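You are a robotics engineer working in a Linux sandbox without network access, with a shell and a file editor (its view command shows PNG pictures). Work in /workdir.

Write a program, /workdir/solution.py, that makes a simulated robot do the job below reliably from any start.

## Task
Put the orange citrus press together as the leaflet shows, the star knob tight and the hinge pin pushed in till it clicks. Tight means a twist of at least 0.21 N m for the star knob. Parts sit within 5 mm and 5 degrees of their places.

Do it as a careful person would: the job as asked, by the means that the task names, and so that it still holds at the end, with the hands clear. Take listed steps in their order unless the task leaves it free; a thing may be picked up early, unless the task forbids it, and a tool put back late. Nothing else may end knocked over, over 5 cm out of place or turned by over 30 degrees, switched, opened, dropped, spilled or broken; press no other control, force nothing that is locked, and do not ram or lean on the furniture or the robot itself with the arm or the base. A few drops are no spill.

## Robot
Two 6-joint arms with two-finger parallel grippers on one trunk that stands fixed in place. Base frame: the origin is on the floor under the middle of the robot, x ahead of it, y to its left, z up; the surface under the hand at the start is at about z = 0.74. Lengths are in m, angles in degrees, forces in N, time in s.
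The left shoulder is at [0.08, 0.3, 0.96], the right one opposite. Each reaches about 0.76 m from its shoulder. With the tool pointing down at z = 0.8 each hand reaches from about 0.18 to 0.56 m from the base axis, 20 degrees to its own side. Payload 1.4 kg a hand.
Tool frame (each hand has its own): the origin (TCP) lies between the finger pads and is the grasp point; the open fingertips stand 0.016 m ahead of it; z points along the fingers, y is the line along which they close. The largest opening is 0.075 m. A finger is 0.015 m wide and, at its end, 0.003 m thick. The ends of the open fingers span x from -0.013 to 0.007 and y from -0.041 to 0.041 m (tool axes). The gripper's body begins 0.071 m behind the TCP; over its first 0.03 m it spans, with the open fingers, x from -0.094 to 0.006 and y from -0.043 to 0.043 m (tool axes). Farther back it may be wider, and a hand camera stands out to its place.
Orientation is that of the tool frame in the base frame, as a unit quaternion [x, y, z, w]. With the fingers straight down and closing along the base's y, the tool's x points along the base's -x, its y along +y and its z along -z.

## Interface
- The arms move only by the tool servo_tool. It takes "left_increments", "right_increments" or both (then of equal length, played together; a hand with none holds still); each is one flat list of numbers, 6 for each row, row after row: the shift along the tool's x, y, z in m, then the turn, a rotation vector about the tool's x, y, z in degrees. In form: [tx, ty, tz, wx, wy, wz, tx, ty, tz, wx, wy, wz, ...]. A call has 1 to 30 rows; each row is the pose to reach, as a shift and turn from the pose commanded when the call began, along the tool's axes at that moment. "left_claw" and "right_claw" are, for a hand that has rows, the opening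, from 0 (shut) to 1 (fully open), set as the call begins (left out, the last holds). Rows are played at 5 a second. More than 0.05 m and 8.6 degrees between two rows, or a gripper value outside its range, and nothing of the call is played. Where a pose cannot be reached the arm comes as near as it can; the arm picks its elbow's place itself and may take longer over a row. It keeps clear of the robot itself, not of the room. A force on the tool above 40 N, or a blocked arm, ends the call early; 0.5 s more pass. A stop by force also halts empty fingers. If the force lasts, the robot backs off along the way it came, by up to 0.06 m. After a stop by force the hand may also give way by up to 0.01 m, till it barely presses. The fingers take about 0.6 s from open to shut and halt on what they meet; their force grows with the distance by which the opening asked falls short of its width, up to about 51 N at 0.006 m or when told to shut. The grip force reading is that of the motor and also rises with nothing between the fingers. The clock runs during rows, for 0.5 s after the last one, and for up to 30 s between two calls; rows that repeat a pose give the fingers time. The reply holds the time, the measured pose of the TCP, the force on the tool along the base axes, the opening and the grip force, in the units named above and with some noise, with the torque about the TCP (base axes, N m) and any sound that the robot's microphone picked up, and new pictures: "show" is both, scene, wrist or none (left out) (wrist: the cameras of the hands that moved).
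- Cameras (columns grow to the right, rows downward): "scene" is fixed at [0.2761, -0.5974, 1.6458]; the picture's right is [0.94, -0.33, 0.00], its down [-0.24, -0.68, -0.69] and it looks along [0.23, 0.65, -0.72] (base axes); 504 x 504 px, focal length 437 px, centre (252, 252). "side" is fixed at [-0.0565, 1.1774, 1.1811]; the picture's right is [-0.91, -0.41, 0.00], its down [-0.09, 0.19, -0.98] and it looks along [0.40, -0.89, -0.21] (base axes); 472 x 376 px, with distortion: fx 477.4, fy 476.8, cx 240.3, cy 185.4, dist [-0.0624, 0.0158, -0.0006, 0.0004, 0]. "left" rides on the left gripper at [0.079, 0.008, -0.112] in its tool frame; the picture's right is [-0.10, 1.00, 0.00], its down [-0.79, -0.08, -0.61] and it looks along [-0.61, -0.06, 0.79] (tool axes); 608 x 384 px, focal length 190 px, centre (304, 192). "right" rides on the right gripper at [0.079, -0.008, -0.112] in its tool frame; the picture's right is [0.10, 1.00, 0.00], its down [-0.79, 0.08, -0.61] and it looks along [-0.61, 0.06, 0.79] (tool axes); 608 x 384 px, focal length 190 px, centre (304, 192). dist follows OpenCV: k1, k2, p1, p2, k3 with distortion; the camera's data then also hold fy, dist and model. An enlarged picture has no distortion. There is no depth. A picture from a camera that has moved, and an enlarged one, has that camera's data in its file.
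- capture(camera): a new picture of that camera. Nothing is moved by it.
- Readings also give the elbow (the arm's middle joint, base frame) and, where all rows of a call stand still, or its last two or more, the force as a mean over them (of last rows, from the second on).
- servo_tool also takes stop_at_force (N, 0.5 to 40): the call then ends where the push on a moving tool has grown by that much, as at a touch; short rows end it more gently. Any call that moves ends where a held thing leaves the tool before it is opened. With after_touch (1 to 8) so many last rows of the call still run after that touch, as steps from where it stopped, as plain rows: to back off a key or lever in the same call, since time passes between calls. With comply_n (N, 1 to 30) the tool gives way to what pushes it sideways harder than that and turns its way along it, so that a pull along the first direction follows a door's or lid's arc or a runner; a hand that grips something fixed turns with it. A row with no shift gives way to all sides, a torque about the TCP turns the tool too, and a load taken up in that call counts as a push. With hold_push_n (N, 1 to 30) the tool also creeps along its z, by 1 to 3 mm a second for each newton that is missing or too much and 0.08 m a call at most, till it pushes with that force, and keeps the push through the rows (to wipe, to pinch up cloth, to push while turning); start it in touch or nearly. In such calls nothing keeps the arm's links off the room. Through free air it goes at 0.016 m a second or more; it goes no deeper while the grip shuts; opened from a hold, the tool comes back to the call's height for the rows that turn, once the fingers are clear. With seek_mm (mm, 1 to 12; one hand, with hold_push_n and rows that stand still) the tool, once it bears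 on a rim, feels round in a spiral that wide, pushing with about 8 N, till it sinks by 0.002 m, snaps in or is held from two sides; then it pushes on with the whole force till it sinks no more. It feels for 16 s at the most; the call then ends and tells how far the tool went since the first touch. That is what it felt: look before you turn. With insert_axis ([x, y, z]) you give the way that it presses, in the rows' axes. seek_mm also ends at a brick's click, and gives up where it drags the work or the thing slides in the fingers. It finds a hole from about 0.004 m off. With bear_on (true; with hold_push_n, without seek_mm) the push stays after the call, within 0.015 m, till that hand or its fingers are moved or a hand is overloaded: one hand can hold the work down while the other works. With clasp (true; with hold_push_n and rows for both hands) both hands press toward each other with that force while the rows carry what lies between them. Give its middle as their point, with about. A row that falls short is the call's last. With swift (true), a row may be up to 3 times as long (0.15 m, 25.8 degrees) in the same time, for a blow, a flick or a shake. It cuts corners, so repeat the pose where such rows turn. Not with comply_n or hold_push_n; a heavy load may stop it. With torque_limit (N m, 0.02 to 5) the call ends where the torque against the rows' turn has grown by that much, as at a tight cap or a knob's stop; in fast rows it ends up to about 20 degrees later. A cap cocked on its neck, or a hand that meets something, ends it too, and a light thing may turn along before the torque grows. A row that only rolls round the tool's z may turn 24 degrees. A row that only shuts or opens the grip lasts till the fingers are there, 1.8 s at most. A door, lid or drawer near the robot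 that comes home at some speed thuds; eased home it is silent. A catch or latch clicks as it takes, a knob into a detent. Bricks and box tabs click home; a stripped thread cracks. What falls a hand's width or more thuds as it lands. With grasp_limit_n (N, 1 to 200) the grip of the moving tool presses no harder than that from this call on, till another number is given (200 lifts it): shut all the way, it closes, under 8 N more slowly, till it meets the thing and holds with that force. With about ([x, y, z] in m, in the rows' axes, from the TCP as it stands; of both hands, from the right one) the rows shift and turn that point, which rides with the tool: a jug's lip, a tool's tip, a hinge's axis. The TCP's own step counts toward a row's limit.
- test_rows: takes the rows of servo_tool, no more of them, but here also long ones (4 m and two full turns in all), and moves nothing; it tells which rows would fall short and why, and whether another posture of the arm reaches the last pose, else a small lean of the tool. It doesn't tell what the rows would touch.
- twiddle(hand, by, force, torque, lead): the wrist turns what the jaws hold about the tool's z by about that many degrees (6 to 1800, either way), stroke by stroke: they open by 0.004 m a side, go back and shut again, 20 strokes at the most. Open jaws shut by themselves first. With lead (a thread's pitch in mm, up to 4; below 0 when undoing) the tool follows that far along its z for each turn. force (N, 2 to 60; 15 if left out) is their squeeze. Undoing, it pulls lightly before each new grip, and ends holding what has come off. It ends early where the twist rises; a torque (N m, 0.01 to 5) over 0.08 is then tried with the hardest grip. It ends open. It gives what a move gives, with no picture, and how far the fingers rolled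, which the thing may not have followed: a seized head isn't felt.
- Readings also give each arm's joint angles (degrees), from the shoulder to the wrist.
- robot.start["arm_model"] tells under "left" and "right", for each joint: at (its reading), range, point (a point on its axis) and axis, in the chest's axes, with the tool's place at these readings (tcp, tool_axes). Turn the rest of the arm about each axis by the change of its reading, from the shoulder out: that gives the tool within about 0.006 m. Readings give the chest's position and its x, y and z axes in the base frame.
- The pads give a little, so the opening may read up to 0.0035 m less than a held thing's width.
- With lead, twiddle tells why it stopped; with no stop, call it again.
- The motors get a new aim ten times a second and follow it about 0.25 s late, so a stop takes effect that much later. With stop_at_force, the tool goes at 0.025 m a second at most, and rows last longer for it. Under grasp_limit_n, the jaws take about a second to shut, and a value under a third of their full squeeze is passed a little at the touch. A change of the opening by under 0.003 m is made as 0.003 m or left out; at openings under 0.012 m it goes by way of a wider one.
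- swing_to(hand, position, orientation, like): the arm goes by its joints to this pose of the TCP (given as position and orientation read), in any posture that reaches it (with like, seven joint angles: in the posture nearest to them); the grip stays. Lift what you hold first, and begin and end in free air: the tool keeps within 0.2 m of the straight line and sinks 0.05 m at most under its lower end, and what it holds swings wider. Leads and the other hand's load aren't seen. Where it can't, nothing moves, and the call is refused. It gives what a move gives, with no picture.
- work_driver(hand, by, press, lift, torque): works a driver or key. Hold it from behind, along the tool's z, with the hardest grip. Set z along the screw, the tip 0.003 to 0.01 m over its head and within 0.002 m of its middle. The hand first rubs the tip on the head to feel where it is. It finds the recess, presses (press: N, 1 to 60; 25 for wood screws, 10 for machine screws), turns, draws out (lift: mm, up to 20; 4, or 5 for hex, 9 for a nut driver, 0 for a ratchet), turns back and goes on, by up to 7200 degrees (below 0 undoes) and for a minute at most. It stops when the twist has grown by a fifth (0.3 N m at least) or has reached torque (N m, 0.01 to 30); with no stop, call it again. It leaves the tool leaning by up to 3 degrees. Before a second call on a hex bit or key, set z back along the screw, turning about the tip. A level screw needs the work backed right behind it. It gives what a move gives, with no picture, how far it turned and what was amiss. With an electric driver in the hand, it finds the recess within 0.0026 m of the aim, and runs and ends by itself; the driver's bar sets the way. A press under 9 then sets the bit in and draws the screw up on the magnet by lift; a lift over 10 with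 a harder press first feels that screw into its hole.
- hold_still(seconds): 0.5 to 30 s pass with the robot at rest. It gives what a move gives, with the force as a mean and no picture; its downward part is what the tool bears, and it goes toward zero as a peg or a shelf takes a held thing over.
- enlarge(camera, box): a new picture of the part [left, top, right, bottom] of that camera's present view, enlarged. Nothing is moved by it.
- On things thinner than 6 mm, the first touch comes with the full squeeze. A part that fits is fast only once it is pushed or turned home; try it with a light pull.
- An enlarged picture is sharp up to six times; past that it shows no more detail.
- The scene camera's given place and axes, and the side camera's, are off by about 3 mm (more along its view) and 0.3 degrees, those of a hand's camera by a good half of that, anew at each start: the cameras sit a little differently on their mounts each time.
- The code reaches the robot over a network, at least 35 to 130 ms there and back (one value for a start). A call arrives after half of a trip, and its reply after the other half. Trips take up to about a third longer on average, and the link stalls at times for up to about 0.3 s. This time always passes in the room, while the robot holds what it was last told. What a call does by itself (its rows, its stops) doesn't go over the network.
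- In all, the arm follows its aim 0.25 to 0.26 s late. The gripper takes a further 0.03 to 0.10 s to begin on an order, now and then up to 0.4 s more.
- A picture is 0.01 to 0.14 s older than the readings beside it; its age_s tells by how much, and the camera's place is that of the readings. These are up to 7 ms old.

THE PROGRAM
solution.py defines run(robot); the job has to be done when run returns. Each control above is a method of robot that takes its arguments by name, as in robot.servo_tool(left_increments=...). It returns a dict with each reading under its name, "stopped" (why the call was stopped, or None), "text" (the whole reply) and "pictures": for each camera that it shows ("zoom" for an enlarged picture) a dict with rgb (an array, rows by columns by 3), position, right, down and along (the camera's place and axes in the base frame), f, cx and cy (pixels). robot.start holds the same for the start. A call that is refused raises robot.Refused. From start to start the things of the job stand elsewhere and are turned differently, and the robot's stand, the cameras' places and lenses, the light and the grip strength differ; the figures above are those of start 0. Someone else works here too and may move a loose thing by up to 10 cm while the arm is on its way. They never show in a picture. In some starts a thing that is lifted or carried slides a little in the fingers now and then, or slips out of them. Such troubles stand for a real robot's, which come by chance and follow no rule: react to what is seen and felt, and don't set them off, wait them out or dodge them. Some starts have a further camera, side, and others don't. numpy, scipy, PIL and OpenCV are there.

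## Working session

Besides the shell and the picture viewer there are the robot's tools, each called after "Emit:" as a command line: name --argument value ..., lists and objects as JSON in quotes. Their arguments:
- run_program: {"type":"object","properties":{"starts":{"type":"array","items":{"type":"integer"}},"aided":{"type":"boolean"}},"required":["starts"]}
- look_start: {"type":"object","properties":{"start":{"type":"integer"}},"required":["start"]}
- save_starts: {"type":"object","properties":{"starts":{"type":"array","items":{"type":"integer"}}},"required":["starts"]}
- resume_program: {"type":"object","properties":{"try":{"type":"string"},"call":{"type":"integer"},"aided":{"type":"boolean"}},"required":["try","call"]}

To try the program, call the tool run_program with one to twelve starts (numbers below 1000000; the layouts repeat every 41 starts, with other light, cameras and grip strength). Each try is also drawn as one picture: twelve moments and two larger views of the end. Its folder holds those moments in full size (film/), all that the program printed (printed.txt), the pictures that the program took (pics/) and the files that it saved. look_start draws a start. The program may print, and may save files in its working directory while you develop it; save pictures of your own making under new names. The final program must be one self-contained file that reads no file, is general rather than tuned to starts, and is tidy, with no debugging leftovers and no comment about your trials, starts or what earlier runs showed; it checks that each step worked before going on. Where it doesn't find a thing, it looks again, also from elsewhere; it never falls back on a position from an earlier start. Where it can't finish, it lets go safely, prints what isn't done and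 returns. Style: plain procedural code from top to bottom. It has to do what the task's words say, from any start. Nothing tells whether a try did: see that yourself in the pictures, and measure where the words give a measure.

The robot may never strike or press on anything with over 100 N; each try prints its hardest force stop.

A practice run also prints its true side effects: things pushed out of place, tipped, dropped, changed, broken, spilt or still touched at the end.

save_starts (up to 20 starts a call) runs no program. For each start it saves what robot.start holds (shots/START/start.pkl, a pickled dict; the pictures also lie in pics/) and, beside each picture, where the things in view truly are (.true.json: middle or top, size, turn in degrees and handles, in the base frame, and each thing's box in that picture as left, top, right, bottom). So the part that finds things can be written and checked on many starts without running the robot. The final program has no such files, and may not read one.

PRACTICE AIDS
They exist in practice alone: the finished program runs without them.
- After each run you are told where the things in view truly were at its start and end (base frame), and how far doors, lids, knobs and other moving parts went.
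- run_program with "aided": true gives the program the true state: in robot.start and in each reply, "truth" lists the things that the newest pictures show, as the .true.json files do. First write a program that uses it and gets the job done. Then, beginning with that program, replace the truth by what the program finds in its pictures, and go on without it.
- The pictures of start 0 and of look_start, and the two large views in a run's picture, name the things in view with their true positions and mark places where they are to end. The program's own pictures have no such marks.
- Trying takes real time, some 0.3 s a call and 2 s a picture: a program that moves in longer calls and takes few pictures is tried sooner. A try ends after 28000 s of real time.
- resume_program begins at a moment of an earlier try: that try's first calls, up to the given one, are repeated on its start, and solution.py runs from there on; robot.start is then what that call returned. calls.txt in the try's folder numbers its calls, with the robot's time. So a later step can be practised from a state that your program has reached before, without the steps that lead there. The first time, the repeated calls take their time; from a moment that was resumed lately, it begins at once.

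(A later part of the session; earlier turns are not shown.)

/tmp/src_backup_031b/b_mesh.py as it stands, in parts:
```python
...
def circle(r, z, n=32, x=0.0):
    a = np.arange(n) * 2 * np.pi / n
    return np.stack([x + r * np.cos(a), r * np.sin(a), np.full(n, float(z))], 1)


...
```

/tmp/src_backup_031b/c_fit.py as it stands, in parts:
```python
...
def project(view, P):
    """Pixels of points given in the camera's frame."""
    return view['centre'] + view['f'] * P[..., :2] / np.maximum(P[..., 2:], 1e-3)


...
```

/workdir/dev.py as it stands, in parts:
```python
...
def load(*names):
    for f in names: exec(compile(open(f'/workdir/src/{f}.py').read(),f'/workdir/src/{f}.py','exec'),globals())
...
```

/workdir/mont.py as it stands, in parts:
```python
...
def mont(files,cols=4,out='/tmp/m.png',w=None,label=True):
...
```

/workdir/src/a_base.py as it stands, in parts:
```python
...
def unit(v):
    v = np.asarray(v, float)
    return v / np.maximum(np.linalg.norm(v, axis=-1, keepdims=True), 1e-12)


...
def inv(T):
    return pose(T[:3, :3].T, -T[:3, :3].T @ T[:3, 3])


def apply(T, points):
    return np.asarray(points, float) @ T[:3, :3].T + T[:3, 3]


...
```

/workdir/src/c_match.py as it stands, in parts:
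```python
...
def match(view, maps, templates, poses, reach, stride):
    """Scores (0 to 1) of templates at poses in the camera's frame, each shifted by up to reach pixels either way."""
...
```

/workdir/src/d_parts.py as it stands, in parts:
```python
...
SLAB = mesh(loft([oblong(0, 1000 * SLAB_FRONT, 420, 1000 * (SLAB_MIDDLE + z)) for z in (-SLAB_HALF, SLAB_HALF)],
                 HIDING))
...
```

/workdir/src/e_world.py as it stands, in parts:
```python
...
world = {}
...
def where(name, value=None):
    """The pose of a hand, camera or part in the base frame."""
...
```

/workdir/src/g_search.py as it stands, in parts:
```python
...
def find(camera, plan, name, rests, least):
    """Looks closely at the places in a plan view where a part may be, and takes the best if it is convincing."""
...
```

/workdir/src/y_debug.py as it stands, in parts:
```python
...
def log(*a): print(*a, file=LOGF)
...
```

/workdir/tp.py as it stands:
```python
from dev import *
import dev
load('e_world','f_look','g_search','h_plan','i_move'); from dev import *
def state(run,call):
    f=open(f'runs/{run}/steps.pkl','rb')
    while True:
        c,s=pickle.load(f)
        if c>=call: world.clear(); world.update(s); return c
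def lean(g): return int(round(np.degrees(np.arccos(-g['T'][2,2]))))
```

View /tmp/m.png

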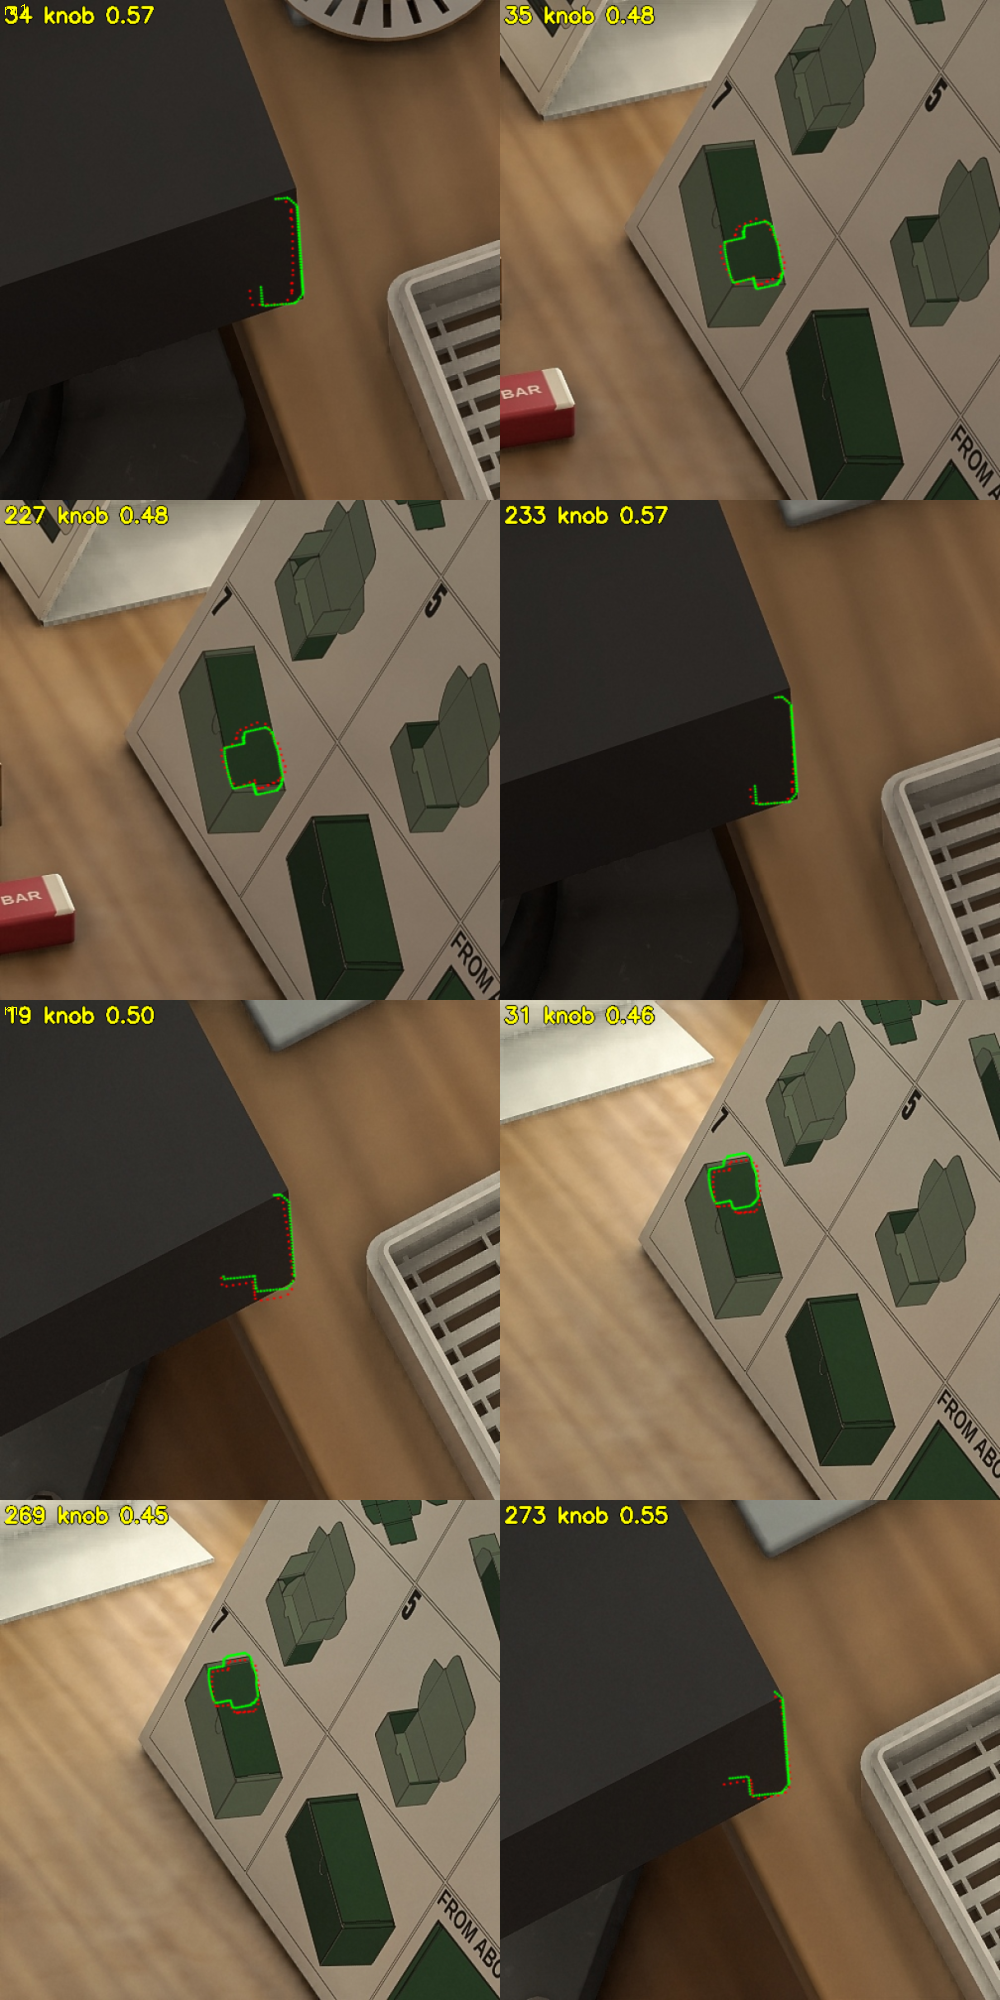

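```bash
cd /workdir; cat tsearch3.py; cat mont.py | head -12; cat > an8.py <<'E'
import re,glob,collections
# worth proxies of accepted scene finds, true vs false
rows=collections.defaultdict(list)
for run in sorted(glob.glob('runs/02[5-9]_*')+glob.glob('runs/03*')):
    try: L=open(run+'/log.txt').read().split('\n')
    except: continue
    fits={}; cur=None
    for l in L:
        l=re.sub(r' +',' ',l).replace('[ ','[').strip()
        if l.startswith('find('): cur=l
        elif re.match(r'[a-z_]+\(|#\d+ s',l): cur=None
        if re.match(r'm\d+ ',l): fits[l.split()[0]]=l
        if l.startswith('learn') and cur:
            f=fits[l.split()[1]].split(); e=re.search(r'err \[(.*?)\]',l)
            d=max(abs(float(x)) for x in e[1].split()) if e else -1
            sc=float(f[5][2:]); co=float(f[8][2:]); 
            rows[f[3],f[2]].append((round(sc*co,2),int(f[6][2:]),int(f[9][3:]),'F' if d>25 else '?' if d<0 else '',run[5:].replace('_start','/')))
            cur=None
for k in sorted(rows):
    r=sorted(rows[k]); print(k,len(r),' '.join('%.2f/%d/%d%s(%s)'%x for x in r[:14] if x[0]<0.6)[:700]); print('    false:',[x for x in r if x[3]=='F'][-6:])
E
python3 an8.py
```

```text
from tsearch2 import *
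import dev
ims=[]
_bf=dev.best_fit
for s in map(int,sys.argv[1:]):
    V,tr=setup(s); plan=plan_view([V['area'],V['board']],AREA); out=[]
    def photo(camera,pts,m):
        best=None
        for k in ('area','board','stand','lever','ring','funnel','cone','head','pin','knob'):
            if k not in V: continue
            v=V[k]; uv=project(v,apply(inv(v['camera']),pts))
            if ((uv>0)&(uv<v['size'])).all(1).mean()>.97 and (best is None or v['f']>best['f']): best=v
        return best or V['area']
    dev.photograph=photo
    for n in ('board','stand','ring','lever','head','funnel','cone','pin','knob'):
        fits=[]
        def bf(view,name,slack=0.): f=_bf(view,name,slack); f['view']=view; f['c']=apply(where(view['frame'])@f['T'],cen(name)); fits.append(f); return f
        dev.best_fit=bf
        t=time.time(); ok=find('scene',plan,n,RESTS[n],.3); tt=tr.get(TN[n])
        if not tt: continue
        e=1000*np.linalg.norm(apply(where(n),cen(n))-tt['centre']) if ok else -1
        W=lambda f:f.get('worth',0)
        good=[f for f in fits if np.linalg.norm(f['c']-tt['centre'])<.017]; bad=[f for f in fits if np.linalg.norm(f['c']-tt['centre'])>.05]
        g=max(good,key=W) if good else None
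        out.append(f"{n}:{e:.0f}"+(' %.2f'%W(g) if g else ' NOGOOD')+(' b%.2f'%max(map(W,bad)) if bad and max(map(W,bad))>.2 else '')+f" {time.time()-t:.0f}s")
        if (e<0 or e>16 or not g or W(g)<.37 or n=='lever' and W(g)<.5) and fits:
            f=max(fits,key=W); ims.append(show(f['view'],MESH[n],f['T'],out=400))
    print(s,' | '.join(out),flush=True)
if ims: mont(ims[:12],4,w=400)
import sys,cv2,numpy as np,os
def mont(files,cols=4,out='/tmp/m.png',w=None,label=True):
    ims=[cv2.imread(f) if isinstance(f,str) else f for f in files]
    if w: ims=[cv2.resize(i,(w,int(i.shape[0]*w/i.shape[1])),interpolation=cv2.INTER_AREA) for i in ims]
    H=max(i.shape[0] for i in ims); W=max(i.shape[1] for i in ims)
    M=np.zeros((H*((len(ims)+cols-1)//cols),W*min(cols,len(ims)),3),np.uint8)
    for k,i in enumerate(ims):
        y,x=(k//cols)*H,(k%cols)*W
        M[y:y+i.shape[0],x:x+i.shape[1]]=i
        if label and isinstance(files[k],str): cv2.putText(M,os.path.basename(files[k])[:-4],(x+3,y+14),0,0.5,(0,255,255),1)
    cv2.imwrite(out,M)
if __name__=='__main__':
('board', 'l') 1 
    false: []
('board', 's') 59 0.33/32/1444(029/66) 0.36/39/1363(031/105) 0.36/45/1621(029/77) 0.36/46/1381(026/50) 0.37/42/1601(032/109) 0.37/45/1423(026/47) 0.37/46/1380(026/60) 0.38/44/1378(025/16) 0.38/44/1392(031/51) 0.39/46/1365(025/5) 0.39/46/1651(031/63) 0.39/47/1444(032/48) 0.39/48/1366(031/80) 0.39/48/1381(029/79)
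    false: []
('cone', 'l') 2 0.50/52/589(025/16)
    false: []
('cone', 'r') 1 0.53/81/633(031/106)
    false: []
('cone', 's') 59 0.44/80/815(025/23) 0.51/71/604(025/5) 0.51/82/836(025/7) 0.54/67/560(032/48) 0.54/74/797(031/118) 0.54/79/835(029/66) 0.55/62/575(026/61) 0.55/72/678(026/60) 0.55/75/857(026/64) 0.57/75/743(025/35) 0.57/81/842(031/42) 0.58/73/584(031/105) 0.58/75/824(026/41) 0.58/78/614(032/75)
    false: []
('funnel', 'r') 6 0.32/14/452F(029/68) 0.39/22/438F(029/68) 0.43/29/489(029/68) 0.45/25/428(029/68) 0.46/45/720(031/118) 0.47/45/499(029/73)
    false: [(0.32, 14, 452, 'F', '029/68'), (0.39, 22, 438, 'F', '029/68')]
('funnel', 's') 74 0.39/37/838(025/3) 0.39/38/838(025/3) 0.39/38/883(026/56) 0.39/39/764(025/16) 0.39/40/754(026/59) 0.39/40/882(026/64) 0.40/36/883(025/11) 0.40/37/767(032/110) 0.40/37/875(029/67) 0.40/39/784(026/50) 0.40/40/826(029/68) 0.40/40/851(031/53) 0.40/41/734(026/44) 0.40/42/747(031/80)
    false: []
('head', 'l') 1 
    false: []
('head', 's') 59 0.45/45/349(032/46) 0.47/42/339(031/63) 0.51/40/340(026/44) 0.53/43/339(026/59) 0.57/38/333(026/50)
    false: []
('knob', 'l') 9 0.45/9/88(031/105) 0.45/9/89(031/105) 0.51/5/91(031/105) 0.52/5/91(031/105) 0.52/5/92(031/105)
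    false: []
('knob', 'r') 8 0.49/6/73(026/64) 0.49/6/76(026/64) 0.52/4/73(026/64) 0.52/6/78(026/64) 0.57/10/104(025/12)
    false: []
('knob', 's') 67 0.43/7/98F(032/76) 0.45/6/101(026/64) 0.46/6/97F(032/76) 0.46/10/100(031/72) 0.47/5/99F(032/76) 0.47/6/96F(032/146) 0.47/6/96F(032/76) 0.48/4/100F(032/146) 0.48/4/102F(032/146) 0.48/5/95F(032/76) 0.48/6/100(026/64) 0.50/5/95F(032/146) 0.53/8/105(025/23) 0.57/12/106(025/35)
    false: [(0.47, 6, 96, 'F', '032/76'), (0.48, 4, 100, 'F', '032/146'), (0.48, 4, 102, 'F', '032/146'), (0.48, 5, 95, 'F', '032/76'), (0.5, 5, 95, 'F', '032/146'), (0.59, 5, 53, 'F', '032/146')]
('lever', 'l') 3 0.51/64/627(032/75) 0.56/51/441(026/50)
    false: []
('lever', 'r') 1 
    false: []
('lever', 's') 64 0.42/52/519(029/79) 0.44/44/414(032/43) 0.44/55/520(031/80) 0.46/44/394(025/2) 0.47/60/619(026/44) 0.47/61/538(026/45) 0.47/75/636(025/12) 0.48/43/410(025/16) 0.49/54/526(031/51) 0.49/76/643(031/72) 0.50/67/598(026/50) 0.50/77/630(031/52) 0.51/63/555(029/74) 0.51/64/564(025/35)
    false: []
('pin', 'l') 5 0.53/15/165(031/51) 0.56/17/163(031/51) 0.58/17/166(031/51) 0.58/18/167(031/51) 0.59/17/163(031/51)
    false: []
('pin', 'r') 1 0.51/11/148(025/12)
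    false: []
('pin', 's') 60 0.46/13/114(032/46) 0.48/9/155(025/34) 0.48/13/160(029/69) 0.49/13/161(025/23) 0.50/13/160(025/7) 0.50/14/162(029/66) 0.51/12/164(026/60) 0.51/14/153(029/77) 0.52/11/158(026/54) 0.52/14/158(031/118) 0.52/14/160(026/41) 0.52/14/162(025/2) 0.53/15/162(025/16) 0.54/13/160(025/3)
    false: []
('ring', 'l') 6 0.44/99/786(032/46) 0.58/73/505(025/5)
    false: []
('ring', 's') 59 0.39/87/786(026/59) 0.40/88/785(026/44) 0.44/88/777(031/63) 0.51/97/815(032/55) 0.57/95/771(031/80) 0.57/97/832(029/68) 0.58/94/823(026/50) 0.58/96/833(031/53) 0.58/98/839(029/67)
    false: []
('stand', 's') 63 0.42/75/1251(026/59) 0.44/68/1185(026/44) 0.44/73/1277(032/46) 0.50/71/1293(031/63) 0.51/75/1234(032/110) 0.52/79/1179(029/69) 0.53/75/1286(026/50) 0.53/76/1239(031/52) 0.54/68/1016(029/65) 0.54/71/1271(032/146) 0.54/74/1208(029/70) 0.54/76/1188(029/73) 0.54/82/1248(031/49) 0.55/64/1179(031/80)
    false: []
```

```bash
cd /workdir; sed -n 1,22p rep.py; cat > tslab.py <<'E'
from tp import *
from mont import mont
def entries(run):
    out={}
    with open(f'/workdir/runs/{run}/fits.pkl','rb') as f:
        while True:
            try: e=pickle.load(f); out[e[0]]=e
            except EOFError: return out
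ims=[]
for run,ns in (('032_start146',(34,1)),('032_start76',(19,)),('031_start105',(326,))):
    E=entries(run)
    for n in ns:
        _,v,name,slack,st=E[n]; world.clear(); world.update(st)
        im=cv2.imread(f'runs/{run}/v%03d.jpg'%v['id']); im=np.uint8(255*(im/255.)**.6)
        T=inv(where(v['frame']))
        for a,b in SLAB['E']:
            P=apply(T,np.linspace(SLAB['V'][a],SLAB['V'][b],400)); P=P[P[:,2]>.03]
            for u in project(v,P): 
                if abs(u).max()<3000: cv2.circle(im,tuple(int(x) for x in u),1,(0,255,0),-1)
        ims.append(im)
mont(ims,2,w=560)
E
python3 tslab.py
```

```text
"""rep.py RUN m...  : replays fits of a run with the present code; overlays in /tmp/m.png (red = expected, green = fit)"""
from dev import *
load('e_world','f_look','g_search','h_plan'); from dev import *
def entries(run):
    out={}
    with open(f'/workdir/runs/{run}/fits.pkl','rb') as f:
        while True:
            try: e=pickle.load(f)
            except EOFError: break
            out[e[0]]=e[1:]
    return out
def restore(run,e):
    v,name,slack,st=e; world.clear(); world.update(pickle.loads(pickle.dumps(st)))
    rgb=cv2.imread(f'/workdir/runs/{run}/v{v["id"]:03d}.jpg')[...,::-1].copy()
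    return dict(v,rgb=rgb,layers=layers_of(rgb)),name,slack
def overlay(v,name,f,label):
    img=v['rgb'][...,::-1].copy(); o=in_front(v,name)
    dots(img,v,MESH[name],relation(v['frame'],name)[0],o,count=60,col=(0,0,255))
    dots(img,v,MESH[name],f['T'],o,count=150,col=(0,255,0))
    cv2.putText(img,label,(4,22),0,.7,(0,0,0),4); cv2.putText(img,label,(4,22),0,.7,(0,255,255),2); return img
if __name__=='__main__':
    ims=[]
```

View /tmp/m.png

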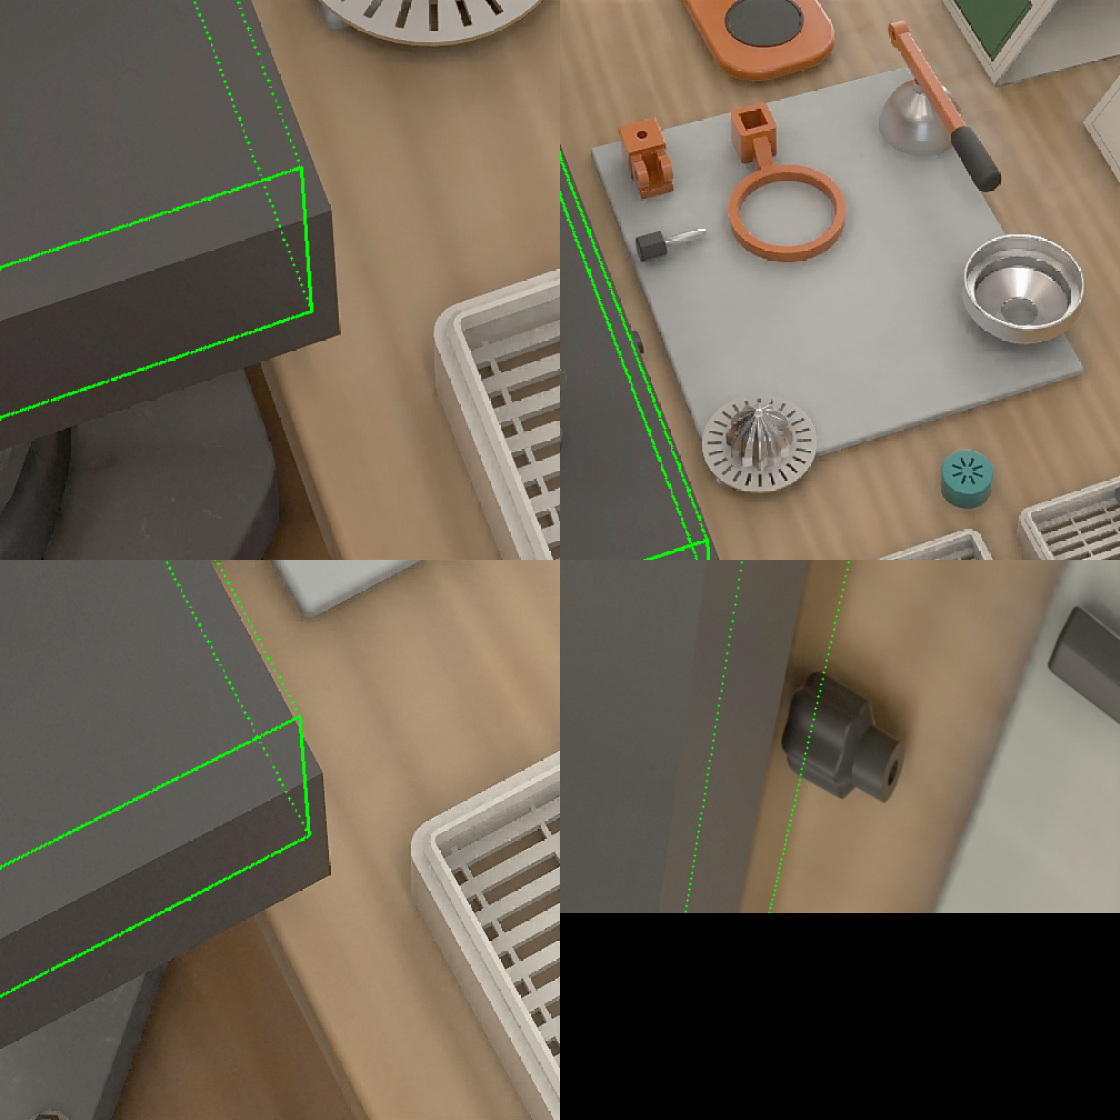

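```bash
cd /workdir; cat >> tslab.py <<'E'
def rays(run,n,pts):
    _,v,name,slack,st=entries(run)[n]; world.clear(); world.update(st); C=where(v['frame']); k=v['size'][0]/560
    return C[:3,3],[C[:3,:3]@unit([*((np.array(p)*k-v['centre'])/v['f']),1]) for p in pts]
o,r=rays('031_start105',326,[(152,2),(100,352),(248,2),(182,352)]); print(o)
planes=[unit(np.cross(r[0],r[1])),unit(np.cross(r[2],r[3]))]; print(planes)
for run,n,pts in (('032_start146',34,[(331,210),(340,333)]),('032_start76',19,[(322,212),(330,314)])):
    e,rr=rays(run,n,pts); print(e)
    for ray,N in zip(rr,planes): print('   ',(e+ray*((o-e)@N)/(ray@N)).round(4), [ (e+ray*(x-e[0])/ray[0]).round(3) for x in (.16,.165)])
E
python3 tslab.py; grep -n -i slab notes* 2>/dev/null | head; ls start0/pics
```

```text
[0.239 0.179 1.158]
[array([-0.969,  0.004,  0.246]), array([-0.977, -0.007,  0.214])]
[ 0.014 -0.982  1.839]
    [ 0.165 -0.446  0.878] [array([ 0.16 , -0.463,  0.909]), array([ 0.165, -0.445,  0.877])]
    [ 0.166 -0.443  0.809] [array([ 0.16 , -0.464,  0.851]), array([ 0.165, -0.447,  0.817])]
[ 0.025 -0.765  1.623]
    [ 0.162 -0.44   0.866] [array([ 0.16 , -0.444,  0.875]), array([ 0.165, -0.433,  0.847])]
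    [ 0.163 -0.438  0.795] [array([ 0.16 , -0.445,  0.814]), array([ 0.165, -0.433,  0.784])]
000_left.json
000_left.png
000_right.json
000_right.png
000_scene.json
000_scene.png
000_side.json
000_side.png
```

View /workdir/start0/pics/000_side.png

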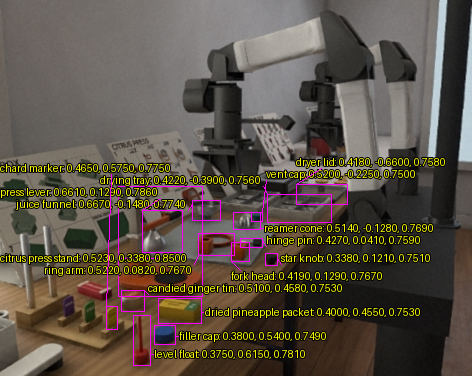

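```bash
cd /workdir && ls && wc -l src/[a-w]_*.py && cat src/g_search.py
```

```text
an1.py
an2.py
an3.py
an4.py
an5.py
an6.py
an7.py
an8.py
bias.py
brief.sh
dev.py
dev_models.py
dr.sh
ed.py
err.pkl
fake.py
fitpar.py
lay.py
lay2.py
lg.sh
log.txt
mk.sh
mkres.py
mont.py
par.json
par_new.json
pics
rect.py
rep.py
runs
sheet.py
shots
solution.py
src
start0
t23.py
t23b.py
t23c.py
tlb.py
tmap.py
tp.py
tplan.py
tplan2.py
truth.pkl
tsearch.py
tsearch2.py
tsearch3.py
tslab.py
var.py
   135 src/a_base.py
    88 src/b_mesh.py
   189 src/c_fit.py
   104 src/c_match.py
   156 src/d_parts.py
   177 src/e_world.py
   140 src/f_look.py
   155 src/g_search.py
   398 src/h_plan.py
   129 src/i_move.py
   799 src/j_steps.py
  2470 total


# ---------------------------------------------------------------- searching

PLAN_PIXEL = 0.0014
AREA = np.array([(0.15, -0.52), (0.76, 0.46)])
TEMPLATES = {}


def plan_view(views, area):
    """Pictures from one camera, joined and redrawn as if it looked straight down on the table."""
    eye = where(views[0]['frame'])
    size = np.ceil((area[1] - area[0])[::-1] / PLAN_PIXEL).astype(int)
    plan = dict(camera=pose(np.array([[0, -1, 0], [-1, 0, 0], [0, 0, -1.0]]), eye[:3, 3]), size=size,
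                f=(eye[2, 3] - BOARD_TOP) / PLAN_PIXEL, centre=(area[1] - eye[:2, 3])[::-1] / PLAN_PIXEL)
    u, v = np.meshgrid(np.arange(size[0]), np.arange(size[1]))
    P = apply(inv(eye), np.stack([area[1, 0] - PLAN_PIXEL * v, area[1, 1] - PLAN_PIXEL * u, BOARD_TOP + 0 * u], -1))
    total, weight = np.zeros((*u.shape, 3), np.float32), np.zeros(u.shape, np.float32)
    for view in views:
        uv = project(view, P).astype(np.float32)
        inside = np.clip(np.minimum(uv, view['size'] - 1 - uv).min(-1), 0, 15) * (P[..., 2] > 0.02)
        blur = max(0.3, 0.3 * PLAN_PIXEL * view['f'] / np.median(P[..., 2].clip(0.1)))
        total += inside[..., None] * cv2.remap(cv2.GaussianBlur(view['rgb'], (0, 0), blur), uv, None, cv2.INTER_CUBIC)
        weight += inside
    plan['seen'] = weight > 0
    rgb = total / np.maximum(weight, 1e-3)[..., None]
    rgb[~plan['seen']] = np.median(rgb[plan['seen']], 0) if plan['seen'].any() else 0
    plan.update(rgb=rgb, layers=layers_of(rgb, 0.6), area=area)
    plan['lens'], plan['maps'] = resampled(plan, 1, 150)
    return plan


def template_from(name, rest, azimuth, elevation):
    """The template of a part that lies in a given way, for a direction of view."""
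    key = name, rest, round(azimuth / 15) % 24, round(elevation / 12)
    if key not in TEMPLATES:
        eye = turn('z', 15 * key[2]) @ turn('y', -90 - 12 * key[3]) @ shift(0, 0, -0.7)
        m = MESH.get(name + ' base', MESH[name])
        TEMPLATES[key] = template(dict(f=1000, centre=np.zeros(2)), m, inv(eye) @ rest_pose(name, rest), clip=False)
    return TEMPLATES[key]


def candidates(plan, name, rests, count):
    """The poses on the table at which a part's templates match a plan view best."""
    eye, to_camera = plan['camera'][:3, 3], inv(plan['camera'])
    tile = min(0.14 * (eye[2] - TABLE), 0.11)
    radius = np.ptp(MESH[name]['V'], axis=0)[:2].max() / 2
    colour = dict(knob=BLACK, pin=BLACK, funnel=STEEL, cone=STEEL, board=GREY).get(name, ORANGE)
    hint = cv2.blur(plan['maps'][24 + colour, 150:-150, 150:-150] * plan['seen'], (6, 6)) > 170
    near_hint = cv2.distanceTransform(np.uint8(~hint), cv2.DIST_L2, 3) * PLAN_PIXEL
    found = []
    for rest in rests:
        lie = rest_pose(name, rest)
        height = min(apply(lie, MESH[name]['V'])[:, 2].max(), 0.07) / 2 * (name != 'stand')
        period = 360 / len(SYMMETRY[name]) if rest in ((0, 0), (180, 0)) and name != 'pin' else 360
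        period = 180 if name == 'board' else period
        yaws = np.arange(0, period, 15 if name == 'funnel' else 4 if name == 'cone' and period < 360 else 0.36 / radius)
        yaws -= 90 * (name == 'board')
        level = TABLE if name in ('stand', 'board') else BOARD_TOP
        turned = np.array([turn('z', yaw) @ lie for yaw in yaws])
        for x in np.arange(plan['area'][0, 0] + tile / 2, plan['area'][1, 0], tile):
            for y in np.arange(plan['area'][0, 1] + tile / 2, plan['area'][1, 1], tile):
                u, v = np.clip(project(plan, apply(to_camera, [x, y, level + height])), 0, plan['size'] - 1).astype(int)
                sight = eye - (x, y, level)
                elevation = np.degrees(np.arcsin(unit(sight)[2]))
                if near_hint[v, u] > 0.7 * (tile + radius) or elevation < 22:
                    continue
                azimuth = np.degrees(np.arctan2(sight[1], sight[0]))
                shapes = [template_from(name, rest, azimuth - yaw, elevation) for yaw in yaws]
                poses = moved(turned, (x, y, level))
                pixel = PLAN_PIXEL * (eye[2] - level - height) / (eye[2] - BOARD_TOP)
                scores, steps = match(plan['lens'], plan['maps'], shapes, to_camera @ poses, tile / 2 / pixel, 2)
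                for _ in range(count // 3):
                    k, v, u = np.unravel_index(scores.argmax(), scores.shape)
                    T = moved(poses[k], -pixel * np.array([steps[v], steps[u], 0]))
                    found.append((scores[k, v, u] - 0.02 * (rest != (0, 0)), T))
                    scores[k, max(v - 3, 0):v + 4, max(u - 3, 0):u + 4] = 0
    found.sort(key=lambda f: -f[0])
    best = []
    for score, T in found:
        if len(best) == count:
            break
        if name not in ('stand', 'board') and not over_board(middle_of(name, T)):
            T = moved(T, (TABLE - BOARD_TOP) * (T[:3, 3] - eye) / (T[2, 3] - eye[2]))
        alike = [np.linalg.norm(middle_of(name, T) - middle_of(name, B)) < 0.012
                 and min(gap(T @ turned, B)[1] for turned in SYMMETRY[name]) < 18 for B in best]
        if not any(alike) and not overlaps(name, T):
            best.append(T)
    return best


def overlaps(name, T):
    """Whether a part at T would take up the room of another one."""
    if name == 'board':
        return False
    near = obstacles(name).query(apply(T, MESH[name]['shell']), distance_upper_bound=0.005)[0]
    return np.isfinite(near).mean() > 0.12


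def resting(name, T, metres=0.004, degrees=5):
    """How surely a part is at T, given that it lies there."""
    if name in ('stand', 'board'):
        return in_axes_of(T, spread((metres, metres, 0.0005), (0.15, 0.15, degrees / 2)))
    feet = apply(T, MESH[name]['shell'])
    on_board = over_board(feet[feet[:, 2] < feet[:, 2].min() + 0.012], -0.005)
    level = known('board') and on_board.all() and (tilt_of(T) < 4 or tilt_of(T) > 176)
    tip = 6 if not level else 1.5
    rolled = spread(0, (0, 0, 12 * (name == 'knob')))
    return rolled + in_axes_of(T, spread((metres, metres, 0.0015 if level else 0.004), (tip, tip, degrees)))


def close_up(camera, name, views):
    """An enlarged picture of where a part is believed to be: one of these views if it will do, else a new one."""
    for view in views:
        uv = project(view, apply(inv(where(view['frame'])), corners(name)))
        if (uv > 10).all() and (uv < view['size'] - 10).all():
            return view
    view = photograph(camera, corners(name), 0.025)
    views += [view] if view else []
    return view


def find(camera, plan, name, rests, least):
    """Looks closely at the places in a plan view where a part may be, and takes the best if it is convincing."""
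    views, best = [], None
    for T in candidates(plan, name, rests, 24 if name == 'knob' else 7):
        sure = best and best['worth'] > least + 0.15
        if sure and np.linalg.norm(middle_of(name, T) - middle_of(name, best['guess'])) > 0.06:
            continue
        believe(name, T, resting(name, T))
        view = close_up(camera, name, views)
        fit = best_fit(view, name) if view else None
        if fit and convincing(fit):
            whole = outline(view, MESH[name], fit['T'], clip=False)
            seen = min(1.0, 1.5 * fit['length'] / (whole['length'] @ whole['weight']))
            fit.update(guess=T, worth=seen * fit['score'] * fit['colour'] - 0.004 * fit['surprise'])
            best = fit if best is None or fit['worth'] > best['worth'] else best
    forget(name)
    if best and best['worth'] > least:
        believe(name, best['guess'], resting(name, best['guess']))
        learn(name, best)
        if name not in ('stand', 'board'):
            rest_on_floor(name)
    return known(name)


def rest_on_floor(name):
    P = apply(where(name), SURFACE[name])
    floor = np.where(over_board(P, -0.003), BOARD_TOP, TABLE)
    k = (P[:, 2] - floor).argmin()
    insist(name, SURFACE[name][k], floor[k], 0.002)


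def middle_of(name, T):
    return apply(T, (MESH[name]['V'].min(0) + MESH[name]['V'].max(0)) / 2)
```

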